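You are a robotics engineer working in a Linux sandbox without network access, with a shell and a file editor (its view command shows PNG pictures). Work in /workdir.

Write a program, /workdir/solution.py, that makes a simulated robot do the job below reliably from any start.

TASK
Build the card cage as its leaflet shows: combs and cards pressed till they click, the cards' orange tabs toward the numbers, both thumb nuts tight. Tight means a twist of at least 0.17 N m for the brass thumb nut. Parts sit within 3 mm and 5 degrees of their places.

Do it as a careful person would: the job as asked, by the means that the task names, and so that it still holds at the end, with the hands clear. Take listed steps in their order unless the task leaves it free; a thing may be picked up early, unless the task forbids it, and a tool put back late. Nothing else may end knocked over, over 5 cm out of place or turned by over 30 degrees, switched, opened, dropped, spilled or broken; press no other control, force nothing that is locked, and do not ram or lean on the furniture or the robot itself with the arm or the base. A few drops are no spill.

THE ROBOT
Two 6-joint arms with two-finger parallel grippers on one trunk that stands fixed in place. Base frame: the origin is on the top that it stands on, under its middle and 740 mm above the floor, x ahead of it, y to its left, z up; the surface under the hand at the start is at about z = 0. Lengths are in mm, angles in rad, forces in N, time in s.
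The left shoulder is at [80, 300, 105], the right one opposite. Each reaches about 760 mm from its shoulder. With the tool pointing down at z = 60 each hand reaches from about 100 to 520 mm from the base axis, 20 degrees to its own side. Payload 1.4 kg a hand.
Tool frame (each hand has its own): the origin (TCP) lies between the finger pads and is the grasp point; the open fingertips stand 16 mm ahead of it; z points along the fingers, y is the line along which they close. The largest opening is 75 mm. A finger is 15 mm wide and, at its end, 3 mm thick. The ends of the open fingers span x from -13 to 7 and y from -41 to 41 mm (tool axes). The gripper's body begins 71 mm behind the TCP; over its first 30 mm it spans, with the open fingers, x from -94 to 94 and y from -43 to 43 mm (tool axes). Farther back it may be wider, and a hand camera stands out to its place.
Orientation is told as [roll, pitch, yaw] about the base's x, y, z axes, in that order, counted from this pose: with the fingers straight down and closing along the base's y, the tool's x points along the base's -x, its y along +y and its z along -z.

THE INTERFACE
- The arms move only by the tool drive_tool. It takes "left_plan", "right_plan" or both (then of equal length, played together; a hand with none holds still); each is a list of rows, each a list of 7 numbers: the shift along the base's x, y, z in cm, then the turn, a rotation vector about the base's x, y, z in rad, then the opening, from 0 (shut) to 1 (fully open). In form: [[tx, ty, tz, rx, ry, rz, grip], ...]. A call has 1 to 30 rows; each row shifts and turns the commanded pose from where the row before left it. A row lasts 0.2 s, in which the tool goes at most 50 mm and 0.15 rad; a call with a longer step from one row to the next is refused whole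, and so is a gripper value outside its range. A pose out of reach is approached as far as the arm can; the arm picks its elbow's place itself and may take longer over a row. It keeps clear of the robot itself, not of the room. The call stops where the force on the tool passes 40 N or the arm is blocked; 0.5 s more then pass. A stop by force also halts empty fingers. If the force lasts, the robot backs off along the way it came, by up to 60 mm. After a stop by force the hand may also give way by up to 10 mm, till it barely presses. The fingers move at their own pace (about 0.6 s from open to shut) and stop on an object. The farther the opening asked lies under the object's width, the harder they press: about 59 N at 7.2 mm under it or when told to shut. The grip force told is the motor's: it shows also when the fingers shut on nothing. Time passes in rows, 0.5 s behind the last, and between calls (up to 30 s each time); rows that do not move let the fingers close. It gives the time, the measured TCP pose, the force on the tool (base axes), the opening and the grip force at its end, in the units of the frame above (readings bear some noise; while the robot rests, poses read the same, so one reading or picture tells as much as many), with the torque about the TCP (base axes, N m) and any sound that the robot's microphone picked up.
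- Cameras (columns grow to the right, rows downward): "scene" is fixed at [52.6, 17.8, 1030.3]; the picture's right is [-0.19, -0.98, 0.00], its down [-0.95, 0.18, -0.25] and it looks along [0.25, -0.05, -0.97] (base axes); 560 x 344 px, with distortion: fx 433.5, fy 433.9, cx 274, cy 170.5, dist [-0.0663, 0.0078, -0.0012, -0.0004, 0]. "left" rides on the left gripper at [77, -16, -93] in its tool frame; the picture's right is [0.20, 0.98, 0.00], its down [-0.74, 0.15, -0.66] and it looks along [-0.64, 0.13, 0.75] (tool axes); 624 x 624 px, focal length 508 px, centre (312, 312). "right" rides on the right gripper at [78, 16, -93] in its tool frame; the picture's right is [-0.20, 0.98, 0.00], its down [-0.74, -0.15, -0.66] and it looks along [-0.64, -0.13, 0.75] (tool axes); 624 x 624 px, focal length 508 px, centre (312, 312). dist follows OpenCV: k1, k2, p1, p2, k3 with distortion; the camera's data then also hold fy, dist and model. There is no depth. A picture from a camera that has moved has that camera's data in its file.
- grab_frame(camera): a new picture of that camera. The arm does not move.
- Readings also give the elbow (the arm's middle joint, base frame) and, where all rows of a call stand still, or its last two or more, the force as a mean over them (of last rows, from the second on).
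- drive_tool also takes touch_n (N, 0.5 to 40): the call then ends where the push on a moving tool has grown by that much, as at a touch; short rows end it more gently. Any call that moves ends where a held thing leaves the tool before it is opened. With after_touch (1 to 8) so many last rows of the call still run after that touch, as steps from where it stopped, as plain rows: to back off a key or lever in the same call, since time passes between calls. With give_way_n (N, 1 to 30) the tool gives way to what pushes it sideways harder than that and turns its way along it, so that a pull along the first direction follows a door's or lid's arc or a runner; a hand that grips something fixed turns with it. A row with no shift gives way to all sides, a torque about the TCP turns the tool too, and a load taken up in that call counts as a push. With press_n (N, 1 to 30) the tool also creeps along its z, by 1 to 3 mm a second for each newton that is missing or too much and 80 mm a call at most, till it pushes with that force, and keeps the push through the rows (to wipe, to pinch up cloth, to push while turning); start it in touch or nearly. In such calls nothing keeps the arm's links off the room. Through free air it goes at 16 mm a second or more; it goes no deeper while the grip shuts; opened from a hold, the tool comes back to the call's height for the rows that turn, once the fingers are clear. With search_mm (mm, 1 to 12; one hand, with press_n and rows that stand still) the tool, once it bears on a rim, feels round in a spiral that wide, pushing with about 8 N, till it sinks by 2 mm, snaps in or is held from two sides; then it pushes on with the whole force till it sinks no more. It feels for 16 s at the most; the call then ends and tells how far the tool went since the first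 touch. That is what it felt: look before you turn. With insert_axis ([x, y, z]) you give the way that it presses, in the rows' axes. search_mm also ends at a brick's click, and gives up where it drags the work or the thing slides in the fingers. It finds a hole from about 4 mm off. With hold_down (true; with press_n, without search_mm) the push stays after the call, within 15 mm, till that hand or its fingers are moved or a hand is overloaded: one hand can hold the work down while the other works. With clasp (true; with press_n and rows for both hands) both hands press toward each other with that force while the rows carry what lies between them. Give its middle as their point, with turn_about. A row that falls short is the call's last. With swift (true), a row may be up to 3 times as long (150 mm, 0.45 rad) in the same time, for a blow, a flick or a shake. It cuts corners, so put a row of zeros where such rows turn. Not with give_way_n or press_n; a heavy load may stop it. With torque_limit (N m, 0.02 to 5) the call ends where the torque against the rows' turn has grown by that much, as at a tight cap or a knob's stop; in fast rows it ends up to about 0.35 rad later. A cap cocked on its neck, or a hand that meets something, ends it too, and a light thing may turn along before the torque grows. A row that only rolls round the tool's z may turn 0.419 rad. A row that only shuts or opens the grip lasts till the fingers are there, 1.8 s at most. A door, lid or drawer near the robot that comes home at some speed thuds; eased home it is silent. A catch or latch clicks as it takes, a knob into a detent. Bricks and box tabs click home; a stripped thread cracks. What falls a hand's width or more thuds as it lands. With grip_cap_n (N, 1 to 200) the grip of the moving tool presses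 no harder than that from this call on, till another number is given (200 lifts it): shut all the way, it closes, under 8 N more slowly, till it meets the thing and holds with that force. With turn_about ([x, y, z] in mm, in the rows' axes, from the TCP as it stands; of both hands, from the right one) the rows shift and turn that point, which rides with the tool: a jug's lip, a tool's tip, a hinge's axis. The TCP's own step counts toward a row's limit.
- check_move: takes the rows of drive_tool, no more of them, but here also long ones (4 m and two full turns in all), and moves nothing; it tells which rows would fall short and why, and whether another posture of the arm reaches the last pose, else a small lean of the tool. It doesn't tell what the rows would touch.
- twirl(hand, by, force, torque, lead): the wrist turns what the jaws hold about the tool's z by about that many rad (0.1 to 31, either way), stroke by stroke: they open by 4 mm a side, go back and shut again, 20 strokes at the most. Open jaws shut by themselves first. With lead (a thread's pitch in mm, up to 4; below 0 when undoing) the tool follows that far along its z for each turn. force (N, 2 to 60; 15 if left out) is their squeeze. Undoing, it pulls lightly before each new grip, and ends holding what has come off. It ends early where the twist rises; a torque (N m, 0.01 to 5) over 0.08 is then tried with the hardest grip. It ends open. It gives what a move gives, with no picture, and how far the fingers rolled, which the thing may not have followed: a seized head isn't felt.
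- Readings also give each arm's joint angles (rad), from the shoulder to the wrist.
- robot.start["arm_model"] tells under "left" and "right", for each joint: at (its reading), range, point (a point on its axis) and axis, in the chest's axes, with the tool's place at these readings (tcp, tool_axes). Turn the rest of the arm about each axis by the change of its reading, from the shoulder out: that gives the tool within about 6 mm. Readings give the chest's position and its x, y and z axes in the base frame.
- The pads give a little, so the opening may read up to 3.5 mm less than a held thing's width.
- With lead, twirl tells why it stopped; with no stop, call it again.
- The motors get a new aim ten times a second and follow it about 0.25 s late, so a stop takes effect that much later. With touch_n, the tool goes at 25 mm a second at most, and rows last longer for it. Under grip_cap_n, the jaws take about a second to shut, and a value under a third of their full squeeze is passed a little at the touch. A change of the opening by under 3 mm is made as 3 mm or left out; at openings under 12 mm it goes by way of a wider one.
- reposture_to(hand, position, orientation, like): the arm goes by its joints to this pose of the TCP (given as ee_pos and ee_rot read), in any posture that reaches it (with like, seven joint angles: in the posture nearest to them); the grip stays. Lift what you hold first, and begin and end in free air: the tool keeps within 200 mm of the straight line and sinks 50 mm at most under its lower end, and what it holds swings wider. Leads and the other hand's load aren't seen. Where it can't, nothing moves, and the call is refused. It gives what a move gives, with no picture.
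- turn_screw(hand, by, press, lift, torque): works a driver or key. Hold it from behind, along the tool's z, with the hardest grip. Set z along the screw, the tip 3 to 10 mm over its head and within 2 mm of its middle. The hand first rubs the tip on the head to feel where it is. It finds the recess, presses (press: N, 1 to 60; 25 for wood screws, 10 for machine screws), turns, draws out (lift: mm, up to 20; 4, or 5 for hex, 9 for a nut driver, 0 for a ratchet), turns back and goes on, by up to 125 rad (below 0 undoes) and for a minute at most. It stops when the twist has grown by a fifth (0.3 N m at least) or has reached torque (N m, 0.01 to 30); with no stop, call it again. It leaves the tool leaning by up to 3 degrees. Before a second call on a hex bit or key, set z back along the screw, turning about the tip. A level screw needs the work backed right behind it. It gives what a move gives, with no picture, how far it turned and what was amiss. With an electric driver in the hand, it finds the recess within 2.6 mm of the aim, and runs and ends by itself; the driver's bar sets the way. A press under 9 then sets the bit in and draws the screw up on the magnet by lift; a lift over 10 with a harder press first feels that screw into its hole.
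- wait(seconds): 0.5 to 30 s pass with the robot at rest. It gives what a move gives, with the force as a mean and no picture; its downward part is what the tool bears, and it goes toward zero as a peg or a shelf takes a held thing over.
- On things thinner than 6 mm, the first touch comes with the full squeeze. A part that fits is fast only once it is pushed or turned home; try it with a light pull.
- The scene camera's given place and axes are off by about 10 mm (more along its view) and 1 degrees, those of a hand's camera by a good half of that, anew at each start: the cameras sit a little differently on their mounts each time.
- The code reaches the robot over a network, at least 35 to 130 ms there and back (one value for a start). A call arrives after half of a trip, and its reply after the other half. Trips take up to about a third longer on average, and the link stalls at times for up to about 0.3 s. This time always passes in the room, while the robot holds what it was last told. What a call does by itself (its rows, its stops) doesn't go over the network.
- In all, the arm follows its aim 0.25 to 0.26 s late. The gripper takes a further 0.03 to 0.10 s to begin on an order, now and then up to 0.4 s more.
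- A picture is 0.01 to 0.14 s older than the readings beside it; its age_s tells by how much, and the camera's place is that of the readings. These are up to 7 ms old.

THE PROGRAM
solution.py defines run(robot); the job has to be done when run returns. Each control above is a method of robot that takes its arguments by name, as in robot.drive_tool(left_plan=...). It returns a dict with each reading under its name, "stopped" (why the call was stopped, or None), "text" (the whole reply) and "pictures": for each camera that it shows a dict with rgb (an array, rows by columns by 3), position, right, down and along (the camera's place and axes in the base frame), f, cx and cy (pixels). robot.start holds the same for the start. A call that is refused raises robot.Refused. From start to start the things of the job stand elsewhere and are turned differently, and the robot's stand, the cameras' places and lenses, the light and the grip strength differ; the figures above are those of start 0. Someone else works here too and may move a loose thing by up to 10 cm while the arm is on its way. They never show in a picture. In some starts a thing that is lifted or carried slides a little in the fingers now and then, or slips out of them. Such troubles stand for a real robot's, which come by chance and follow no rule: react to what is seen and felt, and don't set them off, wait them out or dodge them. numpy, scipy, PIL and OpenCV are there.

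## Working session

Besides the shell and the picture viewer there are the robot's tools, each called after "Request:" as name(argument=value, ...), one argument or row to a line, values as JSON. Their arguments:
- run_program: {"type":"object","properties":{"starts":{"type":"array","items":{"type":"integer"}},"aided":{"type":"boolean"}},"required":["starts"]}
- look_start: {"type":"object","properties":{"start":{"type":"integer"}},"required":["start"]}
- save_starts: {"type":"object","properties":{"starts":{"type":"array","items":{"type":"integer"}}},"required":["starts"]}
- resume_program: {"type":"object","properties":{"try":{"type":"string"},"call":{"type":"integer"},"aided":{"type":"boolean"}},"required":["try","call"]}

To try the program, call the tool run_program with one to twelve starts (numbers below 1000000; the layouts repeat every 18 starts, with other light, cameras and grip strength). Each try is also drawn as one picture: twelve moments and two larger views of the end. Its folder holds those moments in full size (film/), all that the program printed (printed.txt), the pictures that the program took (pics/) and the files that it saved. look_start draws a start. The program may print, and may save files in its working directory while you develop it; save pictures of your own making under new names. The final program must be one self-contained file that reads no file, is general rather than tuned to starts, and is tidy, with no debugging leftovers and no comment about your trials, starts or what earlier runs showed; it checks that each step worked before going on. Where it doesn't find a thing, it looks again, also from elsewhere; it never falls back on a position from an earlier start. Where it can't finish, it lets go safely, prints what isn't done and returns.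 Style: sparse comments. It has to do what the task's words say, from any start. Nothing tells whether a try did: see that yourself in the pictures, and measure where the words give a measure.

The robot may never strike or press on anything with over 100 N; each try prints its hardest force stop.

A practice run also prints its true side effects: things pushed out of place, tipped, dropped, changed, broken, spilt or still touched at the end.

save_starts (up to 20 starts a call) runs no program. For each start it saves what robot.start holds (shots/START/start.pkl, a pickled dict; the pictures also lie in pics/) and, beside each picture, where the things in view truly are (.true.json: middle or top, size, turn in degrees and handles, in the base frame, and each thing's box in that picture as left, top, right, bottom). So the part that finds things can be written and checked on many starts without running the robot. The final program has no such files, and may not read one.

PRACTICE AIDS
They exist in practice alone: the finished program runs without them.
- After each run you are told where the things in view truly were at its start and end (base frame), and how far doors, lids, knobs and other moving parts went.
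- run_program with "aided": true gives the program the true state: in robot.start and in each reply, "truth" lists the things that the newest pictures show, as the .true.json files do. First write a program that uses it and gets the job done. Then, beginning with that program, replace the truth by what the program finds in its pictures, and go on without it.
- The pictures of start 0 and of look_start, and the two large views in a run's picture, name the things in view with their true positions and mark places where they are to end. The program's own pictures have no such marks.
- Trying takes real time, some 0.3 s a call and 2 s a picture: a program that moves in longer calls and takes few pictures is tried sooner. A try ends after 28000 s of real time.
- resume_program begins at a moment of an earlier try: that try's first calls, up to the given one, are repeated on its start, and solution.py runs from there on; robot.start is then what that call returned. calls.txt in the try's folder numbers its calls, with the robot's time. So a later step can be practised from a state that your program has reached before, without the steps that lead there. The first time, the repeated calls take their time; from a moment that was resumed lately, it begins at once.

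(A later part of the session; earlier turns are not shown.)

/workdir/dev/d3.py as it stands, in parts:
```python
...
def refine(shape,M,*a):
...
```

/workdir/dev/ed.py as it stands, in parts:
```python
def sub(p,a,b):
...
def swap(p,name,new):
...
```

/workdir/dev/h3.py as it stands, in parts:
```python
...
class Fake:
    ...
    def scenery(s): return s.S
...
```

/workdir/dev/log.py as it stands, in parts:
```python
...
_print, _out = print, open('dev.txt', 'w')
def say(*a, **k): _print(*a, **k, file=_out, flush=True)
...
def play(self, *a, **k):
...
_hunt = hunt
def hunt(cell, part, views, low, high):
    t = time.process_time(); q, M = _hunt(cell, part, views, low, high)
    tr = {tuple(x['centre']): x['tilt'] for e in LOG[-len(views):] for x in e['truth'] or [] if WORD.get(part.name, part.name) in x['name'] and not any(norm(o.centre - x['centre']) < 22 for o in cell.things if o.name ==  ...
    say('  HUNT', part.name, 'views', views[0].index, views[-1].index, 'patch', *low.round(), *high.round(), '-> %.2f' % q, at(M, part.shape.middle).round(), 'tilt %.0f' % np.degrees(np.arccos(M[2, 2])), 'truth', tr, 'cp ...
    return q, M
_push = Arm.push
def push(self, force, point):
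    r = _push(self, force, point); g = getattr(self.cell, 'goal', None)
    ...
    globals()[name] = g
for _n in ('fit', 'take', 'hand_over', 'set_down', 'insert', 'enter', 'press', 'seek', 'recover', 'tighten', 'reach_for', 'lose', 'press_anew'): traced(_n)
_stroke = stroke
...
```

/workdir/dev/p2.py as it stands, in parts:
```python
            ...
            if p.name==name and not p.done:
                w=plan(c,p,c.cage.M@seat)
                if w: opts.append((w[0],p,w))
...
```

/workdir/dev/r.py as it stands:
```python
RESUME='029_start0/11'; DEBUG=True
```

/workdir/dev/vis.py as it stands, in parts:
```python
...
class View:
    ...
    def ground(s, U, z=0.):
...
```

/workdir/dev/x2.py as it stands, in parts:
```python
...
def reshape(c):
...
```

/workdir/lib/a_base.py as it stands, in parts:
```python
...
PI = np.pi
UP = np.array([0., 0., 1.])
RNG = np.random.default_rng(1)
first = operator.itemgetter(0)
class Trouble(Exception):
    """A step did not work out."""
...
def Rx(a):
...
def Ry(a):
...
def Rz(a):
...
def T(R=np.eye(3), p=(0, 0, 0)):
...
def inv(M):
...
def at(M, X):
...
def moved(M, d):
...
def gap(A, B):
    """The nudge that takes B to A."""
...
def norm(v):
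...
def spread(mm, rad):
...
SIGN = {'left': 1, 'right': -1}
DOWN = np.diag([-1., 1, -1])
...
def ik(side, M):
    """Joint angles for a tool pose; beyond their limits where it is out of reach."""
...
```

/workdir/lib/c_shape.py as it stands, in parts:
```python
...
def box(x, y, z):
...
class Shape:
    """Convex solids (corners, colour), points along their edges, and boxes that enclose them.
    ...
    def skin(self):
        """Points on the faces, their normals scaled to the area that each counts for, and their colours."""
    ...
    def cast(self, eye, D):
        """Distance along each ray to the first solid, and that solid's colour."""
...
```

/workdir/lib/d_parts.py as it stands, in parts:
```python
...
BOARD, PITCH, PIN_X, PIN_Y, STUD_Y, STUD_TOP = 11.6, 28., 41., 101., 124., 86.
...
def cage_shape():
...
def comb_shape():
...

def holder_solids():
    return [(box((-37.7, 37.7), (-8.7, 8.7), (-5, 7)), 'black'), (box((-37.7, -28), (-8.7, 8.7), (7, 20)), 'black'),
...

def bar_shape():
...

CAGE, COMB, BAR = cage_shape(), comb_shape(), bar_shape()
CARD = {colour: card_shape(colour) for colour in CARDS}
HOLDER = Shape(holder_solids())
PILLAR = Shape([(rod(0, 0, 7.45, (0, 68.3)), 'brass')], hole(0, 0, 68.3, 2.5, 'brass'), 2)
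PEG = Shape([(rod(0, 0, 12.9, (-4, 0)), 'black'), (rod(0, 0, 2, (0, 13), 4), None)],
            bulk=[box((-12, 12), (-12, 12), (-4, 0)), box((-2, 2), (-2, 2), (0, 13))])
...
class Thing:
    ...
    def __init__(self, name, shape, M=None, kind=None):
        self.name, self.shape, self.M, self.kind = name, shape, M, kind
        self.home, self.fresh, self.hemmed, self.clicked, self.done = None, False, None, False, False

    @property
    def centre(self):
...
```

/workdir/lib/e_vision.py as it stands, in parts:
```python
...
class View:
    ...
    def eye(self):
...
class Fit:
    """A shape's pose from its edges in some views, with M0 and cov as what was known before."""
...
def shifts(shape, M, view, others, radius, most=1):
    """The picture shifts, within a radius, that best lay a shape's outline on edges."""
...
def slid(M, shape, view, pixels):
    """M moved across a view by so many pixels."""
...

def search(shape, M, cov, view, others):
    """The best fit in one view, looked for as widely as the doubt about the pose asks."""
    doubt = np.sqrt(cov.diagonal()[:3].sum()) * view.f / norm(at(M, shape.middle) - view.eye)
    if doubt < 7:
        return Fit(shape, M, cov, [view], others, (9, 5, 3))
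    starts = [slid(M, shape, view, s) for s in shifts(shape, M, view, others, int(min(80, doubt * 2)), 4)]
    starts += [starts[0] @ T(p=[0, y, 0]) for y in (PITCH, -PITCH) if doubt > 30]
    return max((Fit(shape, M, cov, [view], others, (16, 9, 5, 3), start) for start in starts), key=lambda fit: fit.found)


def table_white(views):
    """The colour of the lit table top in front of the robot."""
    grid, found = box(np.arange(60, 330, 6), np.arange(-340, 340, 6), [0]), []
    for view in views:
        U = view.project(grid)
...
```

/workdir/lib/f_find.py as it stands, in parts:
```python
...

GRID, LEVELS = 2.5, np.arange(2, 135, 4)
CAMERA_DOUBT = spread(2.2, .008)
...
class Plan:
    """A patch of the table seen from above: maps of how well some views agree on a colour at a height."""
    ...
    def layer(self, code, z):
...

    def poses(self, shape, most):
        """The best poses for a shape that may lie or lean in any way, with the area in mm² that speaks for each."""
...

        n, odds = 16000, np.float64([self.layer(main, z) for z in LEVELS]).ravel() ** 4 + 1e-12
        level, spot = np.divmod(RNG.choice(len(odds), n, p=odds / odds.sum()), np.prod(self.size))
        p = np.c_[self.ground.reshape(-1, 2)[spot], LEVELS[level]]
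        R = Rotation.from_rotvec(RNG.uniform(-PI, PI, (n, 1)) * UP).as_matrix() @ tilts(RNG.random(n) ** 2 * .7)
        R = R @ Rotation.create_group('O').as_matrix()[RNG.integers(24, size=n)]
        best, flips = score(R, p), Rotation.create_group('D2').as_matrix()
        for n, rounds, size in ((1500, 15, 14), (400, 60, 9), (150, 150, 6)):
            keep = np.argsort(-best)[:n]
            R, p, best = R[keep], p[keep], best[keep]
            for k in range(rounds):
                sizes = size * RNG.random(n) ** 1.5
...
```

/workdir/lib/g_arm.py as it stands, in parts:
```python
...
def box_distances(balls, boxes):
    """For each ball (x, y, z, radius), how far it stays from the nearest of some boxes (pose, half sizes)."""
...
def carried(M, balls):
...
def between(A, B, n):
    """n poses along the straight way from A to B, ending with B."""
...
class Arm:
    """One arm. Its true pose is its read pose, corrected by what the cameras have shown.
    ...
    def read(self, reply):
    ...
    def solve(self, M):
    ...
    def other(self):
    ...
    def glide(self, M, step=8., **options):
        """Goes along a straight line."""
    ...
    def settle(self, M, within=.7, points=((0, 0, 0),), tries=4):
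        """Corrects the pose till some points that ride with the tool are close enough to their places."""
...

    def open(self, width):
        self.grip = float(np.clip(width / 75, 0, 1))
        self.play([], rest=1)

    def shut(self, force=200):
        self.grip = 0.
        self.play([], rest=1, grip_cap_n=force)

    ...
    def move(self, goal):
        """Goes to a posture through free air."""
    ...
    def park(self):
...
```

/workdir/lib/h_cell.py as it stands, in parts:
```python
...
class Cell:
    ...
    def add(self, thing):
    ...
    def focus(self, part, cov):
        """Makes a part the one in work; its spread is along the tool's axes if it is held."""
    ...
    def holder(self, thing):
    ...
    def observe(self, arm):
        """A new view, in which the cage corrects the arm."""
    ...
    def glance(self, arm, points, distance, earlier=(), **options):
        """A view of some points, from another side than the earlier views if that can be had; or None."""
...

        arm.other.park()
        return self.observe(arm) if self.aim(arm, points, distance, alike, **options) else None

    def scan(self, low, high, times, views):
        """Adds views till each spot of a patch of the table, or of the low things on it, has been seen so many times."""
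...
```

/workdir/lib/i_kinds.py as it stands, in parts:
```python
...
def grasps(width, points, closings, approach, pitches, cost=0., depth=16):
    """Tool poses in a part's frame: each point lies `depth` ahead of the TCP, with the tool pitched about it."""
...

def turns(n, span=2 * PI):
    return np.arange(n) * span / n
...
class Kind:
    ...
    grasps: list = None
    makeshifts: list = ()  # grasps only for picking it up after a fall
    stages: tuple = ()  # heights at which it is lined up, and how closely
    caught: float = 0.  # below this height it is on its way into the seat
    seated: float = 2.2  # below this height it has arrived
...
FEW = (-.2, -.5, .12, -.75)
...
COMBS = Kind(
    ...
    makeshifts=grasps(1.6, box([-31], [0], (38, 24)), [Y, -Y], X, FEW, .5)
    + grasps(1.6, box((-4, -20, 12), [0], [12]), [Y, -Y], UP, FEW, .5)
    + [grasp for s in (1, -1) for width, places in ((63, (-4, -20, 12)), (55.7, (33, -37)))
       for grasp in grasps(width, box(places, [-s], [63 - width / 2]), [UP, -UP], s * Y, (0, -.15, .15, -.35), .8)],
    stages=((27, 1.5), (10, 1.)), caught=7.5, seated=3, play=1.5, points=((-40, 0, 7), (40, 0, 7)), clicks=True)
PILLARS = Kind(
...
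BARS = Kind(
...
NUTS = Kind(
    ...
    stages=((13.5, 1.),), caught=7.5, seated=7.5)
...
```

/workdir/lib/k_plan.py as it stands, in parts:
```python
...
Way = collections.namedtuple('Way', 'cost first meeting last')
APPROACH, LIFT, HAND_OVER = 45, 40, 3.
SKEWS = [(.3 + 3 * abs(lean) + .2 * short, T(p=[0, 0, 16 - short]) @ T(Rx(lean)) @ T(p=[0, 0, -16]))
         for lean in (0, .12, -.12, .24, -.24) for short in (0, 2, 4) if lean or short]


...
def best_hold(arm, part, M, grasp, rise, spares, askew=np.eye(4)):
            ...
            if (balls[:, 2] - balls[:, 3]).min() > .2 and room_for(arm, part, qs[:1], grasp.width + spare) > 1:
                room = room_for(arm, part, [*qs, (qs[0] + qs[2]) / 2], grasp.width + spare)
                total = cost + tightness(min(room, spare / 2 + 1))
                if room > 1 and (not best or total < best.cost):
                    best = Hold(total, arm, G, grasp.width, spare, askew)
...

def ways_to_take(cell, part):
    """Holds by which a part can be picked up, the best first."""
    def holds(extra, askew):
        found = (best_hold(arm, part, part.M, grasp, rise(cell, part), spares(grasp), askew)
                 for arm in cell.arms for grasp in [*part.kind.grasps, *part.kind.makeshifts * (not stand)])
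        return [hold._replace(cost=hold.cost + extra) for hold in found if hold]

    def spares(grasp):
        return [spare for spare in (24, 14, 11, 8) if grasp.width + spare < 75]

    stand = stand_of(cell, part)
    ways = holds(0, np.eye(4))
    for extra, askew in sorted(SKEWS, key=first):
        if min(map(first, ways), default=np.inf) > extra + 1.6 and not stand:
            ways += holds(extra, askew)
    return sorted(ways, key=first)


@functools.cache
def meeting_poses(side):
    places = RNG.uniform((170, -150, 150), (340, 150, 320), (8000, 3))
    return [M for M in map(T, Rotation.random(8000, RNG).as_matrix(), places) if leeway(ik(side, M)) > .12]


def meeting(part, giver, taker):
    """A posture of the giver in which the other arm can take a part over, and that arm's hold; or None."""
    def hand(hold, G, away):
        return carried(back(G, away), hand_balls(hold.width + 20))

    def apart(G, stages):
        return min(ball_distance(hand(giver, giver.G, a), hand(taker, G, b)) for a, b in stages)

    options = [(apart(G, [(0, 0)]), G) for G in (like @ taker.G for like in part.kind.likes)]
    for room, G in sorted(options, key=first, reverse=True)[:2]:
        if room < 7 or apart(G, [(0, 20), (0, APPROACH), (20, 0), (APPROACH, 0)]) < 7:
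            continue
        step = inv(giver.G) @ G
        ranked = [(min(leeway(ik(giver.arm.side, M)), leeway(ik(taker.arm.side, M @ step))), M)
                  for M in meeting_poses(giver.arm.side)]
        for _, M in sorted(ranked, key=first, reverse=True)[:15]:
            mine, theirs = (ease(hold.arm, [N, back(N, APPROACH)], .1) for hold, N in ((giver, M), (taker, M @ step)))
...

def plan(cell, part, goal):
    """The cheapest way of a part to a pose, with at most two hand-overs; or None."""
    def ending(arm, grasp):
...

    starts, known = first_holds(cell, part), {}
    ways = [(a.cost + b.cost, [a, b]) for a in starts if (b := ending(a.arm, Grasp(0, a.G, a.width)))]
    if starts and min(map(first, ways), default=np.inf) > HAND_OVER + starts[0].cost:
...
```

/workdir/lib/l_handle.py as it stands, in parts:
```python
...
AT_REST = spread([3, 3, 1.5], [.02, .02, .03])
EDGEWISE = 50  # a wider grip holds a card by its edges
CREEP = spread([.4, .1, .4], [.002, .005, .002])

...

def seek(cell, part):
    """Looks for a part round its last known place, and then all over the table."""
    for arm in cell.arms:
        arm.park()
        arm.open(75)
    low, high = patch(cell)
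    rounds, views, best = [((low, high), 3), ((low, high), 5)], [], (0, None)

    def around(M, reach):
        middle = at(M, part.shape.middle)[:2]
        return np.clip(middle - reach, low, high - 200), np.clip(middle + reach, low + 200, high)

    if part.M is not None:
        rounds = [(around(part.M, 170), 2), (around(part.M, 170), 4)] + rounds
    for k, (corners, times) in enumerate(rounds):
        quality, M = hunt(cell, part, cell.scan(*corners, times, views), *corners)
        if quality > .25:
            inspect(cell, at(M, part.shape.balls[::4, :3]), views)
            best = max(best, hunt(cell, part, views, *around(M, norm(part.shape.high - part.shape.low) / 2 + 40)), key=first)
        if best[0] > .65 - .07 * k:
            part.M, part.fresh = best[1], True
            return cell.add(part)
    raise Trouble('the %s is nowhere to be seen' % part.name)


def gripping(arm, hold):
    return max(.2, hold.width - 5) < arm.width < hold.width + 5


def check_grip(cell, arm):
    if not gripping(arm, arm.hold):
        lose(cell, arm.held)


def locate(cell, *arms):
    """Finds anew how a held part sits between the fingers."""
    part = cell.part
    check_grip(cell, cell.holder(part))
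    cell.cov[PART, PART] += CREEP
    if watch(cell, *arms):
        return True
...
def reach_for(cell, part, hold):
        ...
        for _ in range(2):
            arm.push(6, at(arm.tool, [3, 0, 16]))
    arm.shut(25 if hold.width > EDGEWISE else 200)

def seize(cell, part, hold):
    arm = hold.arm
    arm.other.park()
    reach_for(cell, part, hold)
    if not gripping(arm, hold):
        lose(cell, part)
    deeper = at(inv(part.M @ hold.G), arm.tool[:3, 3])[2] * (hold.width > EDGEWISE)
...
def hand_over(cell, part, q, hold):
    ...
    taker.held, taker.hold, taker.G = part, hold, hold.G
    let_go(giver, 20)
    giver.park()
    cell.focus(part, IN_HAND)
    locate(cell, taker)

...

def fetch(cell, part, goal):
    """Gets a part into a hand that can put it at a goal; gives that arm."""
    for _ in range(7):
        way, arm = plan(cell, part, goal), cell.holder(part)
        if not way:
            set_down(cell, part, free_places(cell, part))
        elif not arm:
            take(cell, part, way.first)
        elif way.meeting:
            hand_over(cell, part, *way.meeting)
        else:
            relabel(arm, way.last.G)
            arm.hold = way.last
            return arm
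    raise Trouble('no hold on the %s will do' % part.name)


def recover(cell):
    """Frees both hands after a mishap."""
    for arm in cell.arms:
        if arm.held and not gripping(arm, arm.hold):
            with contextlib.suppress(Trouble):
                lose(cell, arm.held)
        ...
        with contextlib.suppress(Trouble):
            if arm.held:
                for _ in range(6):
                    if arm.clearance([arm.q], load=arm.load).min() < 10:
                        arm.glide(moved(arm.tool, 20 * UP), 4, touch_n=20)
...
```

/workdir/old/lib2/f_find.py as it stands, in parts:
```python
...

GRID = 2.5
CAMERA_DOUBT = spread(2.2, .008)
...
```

```bash
cd /workdir && (python3 dev/d3.py 023_start19 024_start22 024_start23 024_start27 024_start28 024_start31 024_start32 024_start33 024_start35 025_start20 025_start28 025_start29 025_start39 > tmp/before.txt 2>&1 &) ; sleep 8; ls runs | head -60 | tr '\n' ' '; python3 - <<'EOF'
exec(open('/workdir/dev/ed.py').read())
swap('e_vision','search','''
def search(shape, M, cov, view, others):
    """The best fit in one view, looked for as widely as the doubt about the pose asks."""
    def merit(fit):
        return fit.found - (fit.count - fit.found + gap(fit.M, M) @ np.linalg.solve(cov, gap(fit.M, M))) / 2

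    doubt = np.sqrt(cov.diagonal()[:3].sum()) * view.f / norm(at(M, shape.middle) - view.eye)
    fits = [Fit(shape, M, cov, [view], others, (9, 5, 3))]
    if doubt > 7:
        starts = [slid(M, shape, view, s) for s in shifts(shape, M, view, others, int(min(80, doubt * 2)), 4)]
        starts += [starts[0] @ T(p=[0, y, 0]) for y in (PITCH, -PITCH) if doubt > 30 and shape.high[1] > 100]
        fits += [Fit(shape, M, cov, [view], others, (16, 9, 5, 3), start) for start in starts]
    return max(fits, key=merit)
''')
sub('f_find','GRID, LEVELS = 2.5, np.arange(2, 135, 4)','GRID = 2.5')
sub('f_find','def poses(self, shape, most):','def poses(self, shape, levels, most):')
sub('f_find','''        n, odds = 16000, np.float64([self.layer(main, z) for z in LEVELS]).ravel() ** 4 + 1e-12
        level, spot = np.divmod(RNG.choice(len(odds), n, p=odds / odds.sum()), np.prod(self.size))
        p = np.c_[self.ground.reshape(-1, 2)[spot], LEVELS[level]]
''','''        n, volume = 24000, np.float64([self.layer(main, z) for z in levels]).ravel() + 1e-3
        seeds = [RNG.choice(len(odds), n // 2, p=odds / odds.sum()) for odds in (volume ** 2, volume ** 6)]
        level, spot = np.divmod(np.ravel(seeds), np.prod(self.size))
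        p = np.c_[self.ground.reshape(-1, 2)[spot], levels[level]]
''')
sub('f_find','''        for n, rounds, size in ((1500, 15, 14), (400, 60, 9), (150, 150, 6)):
            keep = np.argsort(-best)[:n]
            R, p, best = R[keep], p[keep], best[keep]
''','''        for most_kept, rounds, size in ((2000, 15, 14), (500, 60, 9), (160, 150, 6)):
            cells = collections.defaultdict(itertools.count)
            keep = [k for k in np.argsort(-best) if next(cells[tuple(p[k] // 30)]) < most_kept / 12][:most_kept]
            R, p, best, n = R[keep], p[keep], best[keep], len(keep)
''')
swap('j_survey','hunt','''
def hunt(cell, part, views, low, high, levels=np.arange(2, 135, 4)):
    """How well the likeliest pose of a part fits some views, and that pose; the part may lie in any way."""
    shape = part.shape

    def tried(score, M):
        share, M = refine(shape, M, spread(4, .08), views, cell.scenery(part))
        return share * np.sqrt(score / options[0][0]), M, score

    def about_middle(R):
        return T(p=shape.middle) @ T(R) @ T(p=-shape.middle)

    options = Plan(views, low, high, cell.scenery(part)).poses(shape, levels, 8)
    fits = []
    for score, M in options:
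        if score > max(map(first, fits), default=0) ** 2 * options[0][0] and score > 0:
            fits.append(tried(score, M))
    if not fits:
        return 0, None
    _, M, score = max(fits, key=first)
    turned = [Rx(PI)] * (part.kind in (COMBS, NUTS)) + [Ry(PI / 2)] * (part.kind in (COMBS, BARS))
    fits += [tried(score, M @ about_middle(R)) for R in turned]
    fits += [tried(score, max(fits, key=first)[1] @ T(p=[0, y, 0])) for y in (14, -14) * (part.kind is COMBS)]
    quality, M, _ = max(fits, key=first)
    return quality, M @ about_middle(Ry(PI)) if part.kind is BARS and M[2, 2] < 0 else M
''')
EOF
sleep 240; cat tmp/before.txt
```

```text
002_start0 003_start0 004_start5 005_start5 006_start0 006_start1 007_start0 008_start0 009_start0 010_start0 011_start0 012_start0 013_start0 014_start0 015_start0 016_start0 017_start0 018_start0 019_start0 020_start0 021_start0 022_start19 022_start26 023_start19 023_start21 023_start26 023_start29 024_start22 024_start23 024_start27 024_start28 024_start31 024_start32 024_start33 024_start35 025_start20 025_start28 025_start29 025_start39 026_start0 026_start1 027_start0 028_start0 029_start0 029_start1 030_start0 031_start0 032_start0 033_start11 033_start2 033_start3 033_start8 034_start2 035_start2 036_start2 037_start0 037_start1 023_start19 [-0.2  0.4  0.3] tray [-20 428]; rest [-205  -76]; rest [-205   95]; low  47s
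024_start22 [-0.2  0.3  0.3] tray [-20 427]; NO rest; NO rest; low  44s
024_start23 [-0.1  0.4  0.4] tray [-19 427]; rest [-205  -76]; NO rest; low  47s
024_start27 [-0.1  0.   0.3] tray [-19 427]; rest [-204  -77]; rest [-204   96]; low  51s
```

```bash
cd /workdir && python3 - <<'EOF'
exec(open('/workdir/dev/ed.py').read())
# kinds
sub('i_kinds','''    makeshifts: list = ()  # grasps only for picking it up after a fall
''','''    makeshifts: list = ()  # grasps only for picking it up after a fall
    skims: list = ()  # grasps only for picking it off the bare table
''')
sub('i_kinds','''    + grasps(1.6, box((-4, -20, 12), [0], [12]), [Y, -Y], UP, FEW, .5)
    + [grasp for s in (1, -1) for width, places in ((63, (-4, -20, 12)), (55.7, (33, -37)))
       for grasp in grasps(width, box(places, [-s], [63 - width / 2]), [UP, -UP], s * Y, (0, -.15, .15, -.35), .8)],
''','''    + grasps(1.6, box((-4, -20, 12), [0], [12]), [Y, -Y], UP, FEW, .5) + edge_grasps(5),
    skims=edge_grasps(-1),
''')
sub('i_kinds','''def turns(n,''','''def edge_grasps(depth):
    """Grasps of a card by its upper and lower edge, with the fingertips reaching so far past its plane."""
    return [grasp for s in (1, -1) for width, places in ((63, (-4, -20, 12)), (55.7, (33, -37))) for grasp in
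            grasps(width, box(places, [s * depth], [63 - width / 2]), [UP, -UP], s * Y, (0, -.15, .15, -.35), .8)]


def turns(n,''')
swap('d_parts','holder_solids','''
def holder_shape():
    solids = [box((-37.7, 37.7), (-8.7, 8.7), (-5, 7))] + [box((28 * s, 37.7 * s), (-8.7, 8.7), (7, 20)) for s in (1, -1)]
    return Shape([(V, 'black') for V in solids], bulk=solids)
''')
sub('d_parts',"HOLDER = Shape(holder_solids())\n","")
sub('d_parts',"CAGE, COMB, BAR = cage_shape(), comb_shape(), bar_shape()","CAGE, COMB, BAR, HOLDER = cage_shape(), comb_shape(), bar_shape(), holder_shape()")
sub('d_parts',"        self.home, self.fresh, self.hemmed, self.clicked, self.done = None, False, None, False, False\n",
"        self.home, self.hemmed, self.misses = None, None, 0\n        self.fresh = self.doubtful = self.clicked = self.done = False\n")
# planning
sub('k_plan','''                room = room_for(arm, part, [*qs, (qs[0] + qs[2]) / 2], grasp.width + spare)
''','''                room = room_for(arm, part, [*qs, (qs[0] + qs[2]) / 2], grasp.width + spare)
                room = min(room, *(room_for(arm, part, qs[:1], grasp.width + k * spare) + 2 for k in (0, .5)))
''')
swap('k_plan','ways_to_take','''
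def ways_to_take(cell, part):
    """Holds by which a part can be picked up, the best first."""
    def holds(options, extra=0, askew=np.eye(4)):
        found = (best_hold(arm, part, part.M, grasp, rise(cell, part), spares(grasp), askew)
                 for arm in cell.arms for grasp in options)
        return [hold._replace(cost=hold.cost + extra) for hold in found if hold]

    def spares(grasp):
        return [spare for spare in (24, 14, 11, 8) if grasp.width + spare < 75]

    if stand_of(cell, part):
        return sorted(holds(part.kind.grasps), key=first)
    options = [*part.kind.grasps, *part.kind.makeshifts]
    skims = [grasp for grasp in part.kind.skims if at(part.M @ grasp.G, box([0], (-30, 30), [16]))[:, 2].max() < 8]
    ways = holds(options + skims)
    for extra, askew in sorted(SKEWS, key=first):
        if min(map(first, ways), default=np.inf) > extra + 1.6:
            ways += holds([grasp for grasp in options if grasp.width < EDGEWISE], extra, askew)
    return sorted(ways, key=first)


def open_ways(cell, part):
    """Shifts that take a part toward the open table, the most promising first."""
    boxes, balls = cell.boxes([part]), carried(part.M, part.shape.balls[::2]) + [0, 0, 3, 1]
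    lengths = np.arange(0, 200, 4)
    shifts = np.array([Rz(turn)[:, 0] for turn in turns(24)])[:, None] * lengths[:, None]

    def rooms(balls):
        return np.array([box_distances((balls + np.c_[line, 0 * lengths][:, None]).reshape(-1, 4), boxes)
                         for line in shifts]).reshape(24, len(lengths), -1)

    way = rooms(balls)
    rubs = np.maximum(np.minimum(way[:, :1], 0) - way - 1, 0).max(-1).cumsum(1)
    room = rooms(np.minimum(balls, [np.inf, np.inf, 4, 1])).min(-1)
    astray = norm((part.centre + shifts)[..., :2] - (270, np.clip(part.centre[1], -250, 250)))
    costs = rubs - np.minimum(room, 40) + .04 * lengths + .06 * astray + RNG.normal(0, 2, (24, 1))
    options = [(costs[k, n], shifts[k, n]) for k in range(24) for end in (12, 24, 50)
               for n in [7 + costs[k, 7:end].argmin()]]
    return [shift for _, shift in sorted(options, key=first)]


def way_to_drag(cell, part):
    """An arm, the pose in which its shut fingers press on a part, and a shift toward the open table; or None."""
    spots, starts = at(part.M, part.shape.skin[0]), []
    mine, others = (np.array([cast(things, spot + 200 * UP, -UP[None])[0][0] for spot in spots])
                    for things in ([(part.shape, part.M)], cell.scenery(part)))
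    spots = (spots + (200 - mine)[:, None] * UP)[mine < others]
    for rank, spot in enumerate(sorted(spots, key=lambda spot: norm(spot - part.centre) + RNG.uniform(0, 25))[:24:4]):
        for arm, turn, pitch in itertools.product(cell.arms, turns(12), (0, -.3, .3)):
            tool = T(Rz(turn) @ DOWN @ Ry(pitch), spot + 2 * UP) @ T(p=-FINGERTIP)
            if (way := ease(arm, [tool, moved(tool, LIFT * UP)])) and (room := room_for(arm, part, way[1], 0)) > 1:
                starts.append((way[0] + .2 * rank + abs(pitch) + tightness(room), arm, tool))
    for shift in open_ways(cell, part)[:30]:
        for _, arm, tool in sorted(starts, key=first)[:40]:
            way = ease(arm, [moved(tool, shift + LIFT * UP), *between(tool, moved(tool, shift), int(norm(shift) / 8))])
            if way and all(room_for(arm, part, qs, 0) > 1 for qs in (way[1][::4], way[1])):
                return arm, tool, shift
    return None
''')
sub('k_plan','''APPROACH, LIFT, HAND_OVER = 45, 40, 3.
''','''APPROACH, LIFT, HAND_OVER = 45, 40, 3.
EDGEWISE = 50  # a wider grip holds a card by its edges
FINGERTIP = np.array([.5, 0, 16])
''')
sub('l_handle',"EDGEWISE = 50  # a wider grip holds a card by its edges\n","")
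# handling
swap('l_handle','inspect','''
def inspect(cell, points, arms):
    """Close views of some points, from several sides."""
    middle, views = points.mean(0), []
    for arm in sorted(arms, key=lambda arm: -middle[1] * SIGN[arm.side]):
        while len(views) < 3 and (view := cell.glance(arm, points, 140 + norm(points - middle).max(), views)):
            views.append(view)
    return views
''')
swap('l_handle','seek','''
def seek(cell, part):
    """Looks for a part round its last known place, and then all over the table."""
    for arm in cell.arms:
        arm.park()
        arm.open(75)
    low, high = patch(cell)
    rounds, views, best = [((low, high), 3), ((low, high), 5)], [], (0, None)
    size = norm(part.shape.high - part.shape.low) / 2

    def around(M, reach):
        middle = np.clip(at(M, part.shape.middle)[:2], low, high)
        return np.maximum(middle - reach, low), np.minimum(middle + reach, high)

    if part.M is not None:
        rounds = [(around(part.M, size + 70), 2), (around(part.M, size + 150), 3)] + rounds
    for k, (corners, times) in enumerate(rounds):
        quality, M = hunt(cell, part, cell.scan(*corners, times, views), *corners)
        if quality > .25:
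            views += inspect(cell, at(M, part.shape.balls[::4, :3]), cell.arms)
            best = max(best, hunt(cell, part, views, *around(M, size + 40)), key=first)
        if best[0] > .66 - .08 * k:
            part.M, part.fresh, part.doubtful = best[1], True, False
            return cell.add(part)
    raise Trouble('the %s is nowhere to be seen' % part.name)


def examine(cell, part):
    """Holds a part up before the other hand's camera, to find anew how it sits in the fingers."""
    arm = cell.holder(part)
    arm.other.park()
    arm.other.open(75)
    arm.move(ik(arm.side, T(Rz(-.6 * SIGN[arm.side]) @ DOWN @ Ry(-.6), [250, 110 * SIGN[arm.side], 230])))
    views = [cell.observe(arm), *inspect(cell, at(part.M, part.shape.balls[::4, :3]), [arm.other])]
    reach = norm(part.shape.high - part.shape.low) / 2 + 25
    low, high = part.centre - reach, part.centre + reach
    quality, M = hunt(cell, part, views, low[:2], high[:2], np.arange(low[2], high[2], 4))
    if quality > .5 and box_distances(np.array([[*at(arm.tool, FINGERTIP / 2), 0]]), [(M @ N, h) for N, h in part.shape.bulk]) < 12:
        relabel(arm, inv(M) @ arm.tool)
    part.doubtful = False
    cell.focus(part, IN_HAND)
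    locate(cell, arm)


def drag(cell, part):
    """Presses shut fingers on a fallen part and draws it toward the open table; tells whether there was a way to."""
    way = None if stand_of(cell, part) else way_to_drag(cell, part)
    if not way:
        return False
    arm, tool, shift = way
    arm.other.park()
    arm.open(0)
    arm.move(arm.solve(moved(tool, LIFT * UP)))
    cell.observe(arm)
    arm.glide(moved(tool, 10 * UP))
    arm.settle(moved(tool, 10 * UP))
    if arm.glide(moved(tool, -9 * UP), 2, touch_n=5)['stopped']:
        for _ in range(2):
            arm.push(8, at(arm.tool, FINGERTIP))
    arm.glide(moved(arm.tool, shift), 5, touch_n=16)
    part.M, part.misses = moved(part.M, (arm.tool - tool)[:3, 3] * (1, 1, 0)), 0
    arm.glide(moved(arm.tool, LIFT * UP))
    cell.things.remove(part)
    cell.part = None
    seek(cell, part)
    return True
''')
sub('l_handle',"arm.push(6, at(arm.tool, [3, 0, 16]))","arm.push(6, at(arm.tool, FINGERTIP))")
sub('l_handle','''    seize(cell, part, hold)
    part.clicked = False
    arm.glide(moved(arm.tool, 12 * UP), 3)
    arm.glide(moved(arm.tool, (height - 12) * UP))
    locate(cell, arm)
''','''    part.misses += 1
    seize(cell, part, hold)
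    part.clicked = False
    arm.glide(moved(arm.tool, 12 * UP), 3)
    arm.glide(moved(arm.tool, (height - 12) * UP))
    locate(cell, arm)
    part.misses = 0
''')
swap('l_handle','fetch','''
def fetch(cell, part, goal):
    """Gets a part into a hand that can put it at a goal; gives that arm."""
    for _ in range(10):
        arm = cell.holder(part)
        if arm and part.doubtful:
            examine(cell, part)
        if not arm and min(map(first, ways_to_take(cell, part)), default=np.inf) > 6 - 2.5 * part.misses and drag(cell, part):
            continue
        way = plan(cell, part, goal)
        if not way:
            set_down(cell, part, free_places(cell, part))
        elif not arm:
            take(cell, part, way.first)
        elif way.meeting:
            hand_over(cell, part, *way.meeting)
        else:
            relabel(arm, way.last.G)
            arm.hold = way.last
            return arm
    raise Trouble('no hold on the %s will do' % part.name)
''')
sub('l_handle','''            if arm.held:
                for _ in range(6):''','''            if arm.held:
                arm.held.doubtful = True
                for _ in range(6):''')
sub('l_handle','''    let_go(giver, 20)
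    giver.park()
''','''    let_go(giver, 20)
    giver.park()
    giver.open(75)
''')
sub('h_cell','''        arm.other.park()
        return self.observe(arm)''','''        if not arm.other.held:
            arm.other.park()
        return self.observe(arm)''')
sub('m_job','''    arm.other.park()
    arm.move(arm.solve(hover @ arm.G))
''','''    arm.other.park()
    arm.other.open(75)
    arm.move(arm.solve(hover @ arm.G))
''')
sub('l_handle','''    giver.park()
    giver.open(75)
''','''    giver.park()
''')
swap('g_arm','Arm.open','''
    def open(self, width):
        grip = float(np.clip(width / 75, 0, 1))
        if grip != self.grip:
            self.grip = grip
            self.play([], rest=1)
''')
sub('/workdir/dev/log.py','def hunt(cell, part, views, low, high):\n    t = time.process_time(); q, M = _hunt(cell, part, views, low, high)\n','def hunt(cell, part, views, low, high, *a):\n    t = time.process_time(); q, M0 = _hunt(cell, part, views, low, high, *a); M = T() if M0 is None else M0\n')
sub('/workdir/dev/log.py',"(time.process_time() - t))\n    return q, M\n","(time.process_time() - t))\n    return q, M0\n")
sub('/workdir/dev/log.py',"'lose', 'press_anew')","'lose', 'press_anew', 'drag', 'examine')")
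sub('/workdir/dev/log.py',"_push = Arm.push\n","""_wtd = way_to_drag
def way_to_drag(cell, part):
    t = time.process_time(); w = _wtd(cell, part); say('  DRAG', part.name, part.centre.round(), w and (w[0].side, at(w[1], FINGERTIP).round(), w[1][:3, 2].round(1), w[2].round()), 'cpu %.0f' % (time.process_time() - t)); return w
_push = Arm.push
""")
EOF
./mk dev/log.py; cat tmp/before.txt
```

```text
023_start19 [-0.2  0.4  0.3] tray [-20 428]; rest [-205  -76]; rest [-205   95]; low  47s
024_start22 [-0.2  0.3  0.3] tray [-20 427]; NO rest; NO rest; low  44s
024_start23 [-0.1  0.4  0.4] tray [-19 427]; rest [-205  -76]; NO rest; low  47s
024_start27 [-0.1  0.   0.3] tray [-19 427]; rest [-204  -77]; rest [-204   96]; low  51s
024_start28 [-0.2  0.2 -0.3] NO tray; NO green card; rest [-68 -44]; NO rest; low yel0.60 46s
024_start31 [-0.5  0.4 -0.6] tray [-22 429]; white card d1 a5 t1/0; NO rest; NO rest; low  41s
```

```bash
cd /workdir && python3 - <<'EOF'
exec(open('/workdir/dev/ed.py').read())
sub('k_plan','def plan(cell, part, goal):\n    """The cheapest way of a part to a pose, with at most two hand-overs; or None."""','def plan(cell, part, starts, goal):\n    """The cheapest way of a part from one of some holds to a pose, with at most two hand-overs; or None."""')
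sub('k_plan','    starts, known = first_holds(cell, part), {}\n','    known = {}\n')
sub('l_handle','''        if not arm and min(map(first, ways_to_take(cell, part)), default=np.inf) > 6 - 2.5 * part.misses and drag(cell, part):
            continue
        way = plan(cell, part, goal)
''','''        starts = first_holds(cell, part)
        if not arm and min(map(first, starts), default=np.inf) > 6 - 2.5 * part.misses and drag(cell, part):
            continue
        way = plan(cell, part, starts, goal)
''')
sub('m_job','way = plan(cell, part, goal)','way = plan(cell, part, first_holds(cell, part), goal)')
sub('/workdir/dev/p2.py','w=plan(c,p,c.cage.M@seat)','w=plan(c,p,first_holds(c,p),c.cage.M@seat)')
EOF
cat > dev/x8.py <<'EOF'
# retry named parts from a checkpoint
def build(cell, parts):
    for thing in cell.things:
        if thing.name == 'stand' and thing.shape is not PEG: thing.shape = HOLDER
    for name in RETRY:
        k = [s[0] for s in STEPS].index(name)
        part = next(p for p in parts if p.name == name and (p not in cell.things or norm(gap(p.M, cell.cage.M @ STEPS[k][3])[:3]) > 5))
        goal = cell.cage.M @ STEPS[k][3]
        try: persist(cell, lambda: fit(cell, part, goal), 4)
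        except Trouble as e: say('FAILED', name, e); _print('FAILED', name, e); continue
        part.M, cell.part = goal, None
EOF
echo "RESUME='037_start1/3'; RETRY=['red card']" > dev/r.py; LIMIT=900 ./mk dev/log.py dev/x8.py dev/r.py; sleep 200; cat tmp/before.txt
```

```text
023_start19 [-0.2  0.4  0.3] tray [-20 428]; rest [-205  -76]; rest [-205   95]; low  47s
024_start22 [-0.2  0.3  0.3] tray [-20 427]; NO rest; NO rest; low  44s
024_start23 [-0.1  0.4  0.4] tray [-19 427]; rest [-205  -76]; NO rest; low  47s
024_start27 [-0.1  0.   0.3] tray [-19 427]; rest [-204  -77]; rest [-204   96]; low  51s
024_start28 [-0.2  0.2 -0.3] NO tray; NO green card; rest [-68 -44]; NO rest; low yel0.60 46s
024_start31 [-0.5  0.4 -0.6] tray [-22 429]; white card d1 a5 t1/0; NO rest; NO rest; low  41s
024_start32 [-0.1  0.   0.2] tray [-19 426]; rest [-204  -76]; rest [-107   60]; low  47s
024_start33 [-0.   0.1 -0. ] tray [-20 427]; rest [-204  -75]; rest [-205   96]; low  46s
024_start35 [ 0.  -0.   0.4] tray [-20 427]; nut d2 a0 t2/8; rest [-205  -76]; NO rest; low  50s
025_start20 [-0.5 -0.8 -0.4] tray [-11 429]; bar d1 a3 t3/3; rest [-201   99]; rest [-208 -113]; low  44s
```

Request:
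resume_program(
  try="037_start1",
  call=473,
  aided=true,
)

```text
start 1: the program ran to its end; ended at 980 s after 53 calls; force stops 0; side effects: none; picture: runs/038_start1/film.png
truly, at the start (base frame, mm): spacer pillar middle [303.0, -220.0, 38.0], turned -90.0 degrees; spacer pillar middle [303.0, -275.0, 38.0], turned -90.0 degrees; locking bar middle [188.0, -48.0, 8.0], turned -90.0 degrees; guide comb middle [322.0, -83.0, 6.0], turned 81.0 degrees; guide comb middle [241.0, -15.0, 18.0], turned -92.0 degrees; power card middle [418.0, -341.0, 37.0], turned -90.0 degrees; memory card middle [418.0, 219.0, 37.0], turned -90.0 degrees; memory card middle [418.0, -251.0, 37.0], turned -90.0 degrees; sound card middle [418.0, 174.0, 37.0], turned -90.0 degrees; port card middle [418.0, -296.0, 37.0], turned -90.0 degrees; brass thumb nut middle [294.0, -333.0, 7.0], turned 126.0 degrees; brass thumb nut middle [204.0, -340.0, 7.0], turned 138.0 degrees; scrap tray middle [398.0, 365.0, 11.0], turned -90.0 degrees; steel thumb nut middle [374.0, 524.0, 76.0], turned -90.0 degrees; leaflet middle [619.0, -167.0, 133.0], turned -91.0 degrees; cooling fan middle [374.0, 580.0, 62.0], turned -90.0 degrees
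truly, at the end (base frame, mm): spacer pillar middle [303.0, -220.0, 38.0], turned -90.0 degrees; spacer pillar middle [303.0, -275.0, 38.0], turned -90.0 degrees; locking bar middle [187.0, -48.0, 4.0], turned -90.0 degrees; guide comb middle [377.0, -60.0, 30.0], turned 90.0 degrees; guide comb middle [459.0, -60.0, 30.0], turned -90.0 degrees; power card middle [337.0, -381.0, 3.0], turned 95.0 degrees; processor card middle [418.0, -5.0, 49.0], turned -90.0 degrees; memory card middle [418.0, 219.0, 37.0], turned -90.0 degrees; memory card middle [418.0, -251.0, 37.0], turned -90.0 degrees; video card middle [288.0, 139.0, 37.0], turned -90.0 degrees; sound card middle [418.0, 174.0, 37.0], turned -90.0 degrees; port card middle [418.0, -296.0, 37.0], turned -90.0 degrees; brass thumb nut middle [294.0, -333.0, 7.0], turned 126.0 degrees; brass thumb nut middle [204.0, -340.0, 7.0], turned 138.0 degrees; scrap tray middle [398.0, 365.0, 11.0], turned -90.0 degrees; steel thumb nut middle [374.0, 524.0, 76.0], turned -90.0 degrees
trying again: no place for the red card
trying again: no place for the red card
trying again: no place for the red card
FAILED red card no place for the red card
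```

```bash
cd /workdir && cat runs/038_start1/dev.txt | cut -c1-170 | head -70; cat tmp/before.txt | tail -3; python3 dev/pv.py 038_start1 4 390 0 3 5 6
```

```text
CHECKPOINT -1 call 473 time 854.7
real time 497 cpu 1
> fit [473] t=855 real=497 red card [ 419. -386.    2.] 
> drag [473] t=855 real=497 red card [ 419. -386.    2.]
  DRAG red card [ 419. -386.    2.] ('right', array([ 424., -366.,    5.]), array([ 0.,  0., -1.]), array([-84.,   0.,   0.])) cpu 0
  pic 0 [477] right cage None  
   [481] right drive_tool ["stopped in row 10 (right hand): the force on the tool changed by as much as was asked; the commanded pose now lies on the row's line, as far a
    push 8 F [ 1.9 -0.6 10.5] T [-0.04 -0.03  0.01] None
    push 8 F [ 1.7 -0.2  7. ] T [ 0.03 -0.01  0.03] None
> seek [485] t=881 real=515 red card [ 352. -386.    2.]
  pic 1 [489] right cage 176/186 [-1.2 -0.6 -2.2 -0.2  0.1  0.1]  
  pic 2 [491] right cage None  
  pic 3 [493] right cage 118/126 [-1.7 -1.4 -2.6 -0.2  0.2  0. ]  
    refine red [ 350. -384.    2.] tilt 89 share 0.93
    refine red [ 349. -383.    3.] tilt 89 share 0.94
  HUNT red card views 1 3 patch 228.0 -424.0 476.0 -262.0 -> 0.93 [ 350. -384.    2.] tilt 89 truth {(345.0, -384.0, 3.0): 90} cpu 3
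  pic 4 [495] right cage 40/40 [-0.5 -1.3 -1.5 -0.1  0.1 -0. ]  
  pic 5 [497] right cage None  
  pic 6 [499] right cage None  
    refine red [ 349. -384.    3.] tilt 90 share 0.89
  HUNT red card views 1 6 patch 256.0 -424.0 444.0 -290.0 -> 0.89 [ 349. -384.    3.] tilt 90 truth {(345.0, -384.0, 3.0): 90} cpu 4
> drag [499] t=911 real=545 red card [ 349. -384.    3.]
  DRAG red card [ 349. -384.    3.] None cpu 0
> set_down [499] t=911 real=546 red card [ 349. -384.    3.] 
< set_down TROUBLE no place for the red card
< fit TROUBLE no place for the red card
> recover [499] t=911 real=546
PRINT trying again: no place for the red card
> fit [499] t=911 real=546 red card [ 349. -384.    3.] 
> drag [499] t=911 real=546 red card [ 349. -384.    3.]
  DRAG red card [ 349. -384.    3.] None cpu 0
> set_down [499] t=911 real=547 red card [ 349. -384.    3.] 
< set_down TROUBLE no place for the red card
< fit TROUBLE no place for the red card
> recover [499] t=911 real=547
PRINT trying again: no place for the red card
> fit [499] t=911 real=547 red card [ 349. -384.    3.] 
> drag [499] t=911 real=548 red card [ 349. -384.    3.]
  DRAG red card [ 349. -384.    3.] None cpu 0
> set_down [499] t=911 real=549 red card [ 349. -384.    3.] 
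< set_down TROUBLE no place for the red card
< fit TROUBLE no place for the red card
> recover [499] t=911 real=549
PRINT trying again: no place for the red card
> fit [499] t=911 real=549 red card [ 349. -384.    3.] 
> drag [499] t=911 real=549 red card [ 349. -384.    3.]
  DRAG red card [ 349. -384.    3.] ('right', array([ 342., -368.,    6.]), array([ 0.,  0., -1.]), array([-27.,   7.,   0.])) cpu 0
  pic 7 [502] right cage None  
   [505] right drive_tool ["stopped in row 10 (right hand): the force on the tool changed by as much as was asked; the commanded pose now lies on the row's line, as far a
    push 8 F [ 1.4 -0.1  8.9] T [-0.01  0.04  0.01] None
    push 8 F [-1.1  0.9  6.6] T [-0.02 -0.01 -0.01] None
> seek [509] t=936 real=564 red card [ 345. -383.    3.]
  pic 8 [513] right cage 160/167 [-0.7 -2.  -2.  -0.2  0.1  0. ]  
  pic 9 [515] right cage None  
  pic 10 [517] right cage 42/64 [-1.1 -2.4 -2.5 -0.2  0.2 -0. ]  
  pic 11 [519] right cage None  
    refine red [ 341. -382.    3.] tilt 90 share 0.87
    refine red [ 341. -381.    3.] tilt 90 share 0.89
  HUNT red card views 8 11 patch 221.0 -424.0 469.0 -259.0 -> 0.87 [ 341. -382.    3.] tilt 90 truth {(337.0, -381.0, 3.0): 90} cpu 3
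  pic 12 [521] right cage None  
  pic 13 [523] right cage None  
  pic 14 [525] right cage None  
    refine red [ 341. -382.    3.] tilt 90 share 0.84
    refine red [ 341. -381.    3.] tilt 90 share 0.87
    refine red [ 340. -381.    3.] tilt 90 share 0.85
  HUNT red card views 8 14 patch 247.0 -424.0 435.0 -288.0 -> 0.84 [ 341. -382.    3.] tilt 90 truth {(337.0, -381.0, 3.0): 90} cpu 5
> drag [525] t=969 real=595 red card [ 341. -382.    3.]
  DRAG red card [ 341. -382.    3.] None cpu 0
> set_down [525] t=969 real=596 red card [ 341. -382.    3.] 
< set_down TROUBLE no place for the red card
025_start28 [-0.1 -0.9 -0.4] tray [-10 428]; rest [-122   62]; NO rest; low  45s
025_start29 [-0.3 -0.1  0.2] tray [-23 428]; bar d1 a3 t3/3; NO nut; rest [-202  -77]; rest [-237  112]; low  38s
025_start39 [-1.5 -0.5 -0. ] tray [-16 428]; NO pillar; rest [-203   97]; NO rest; low  27s
```

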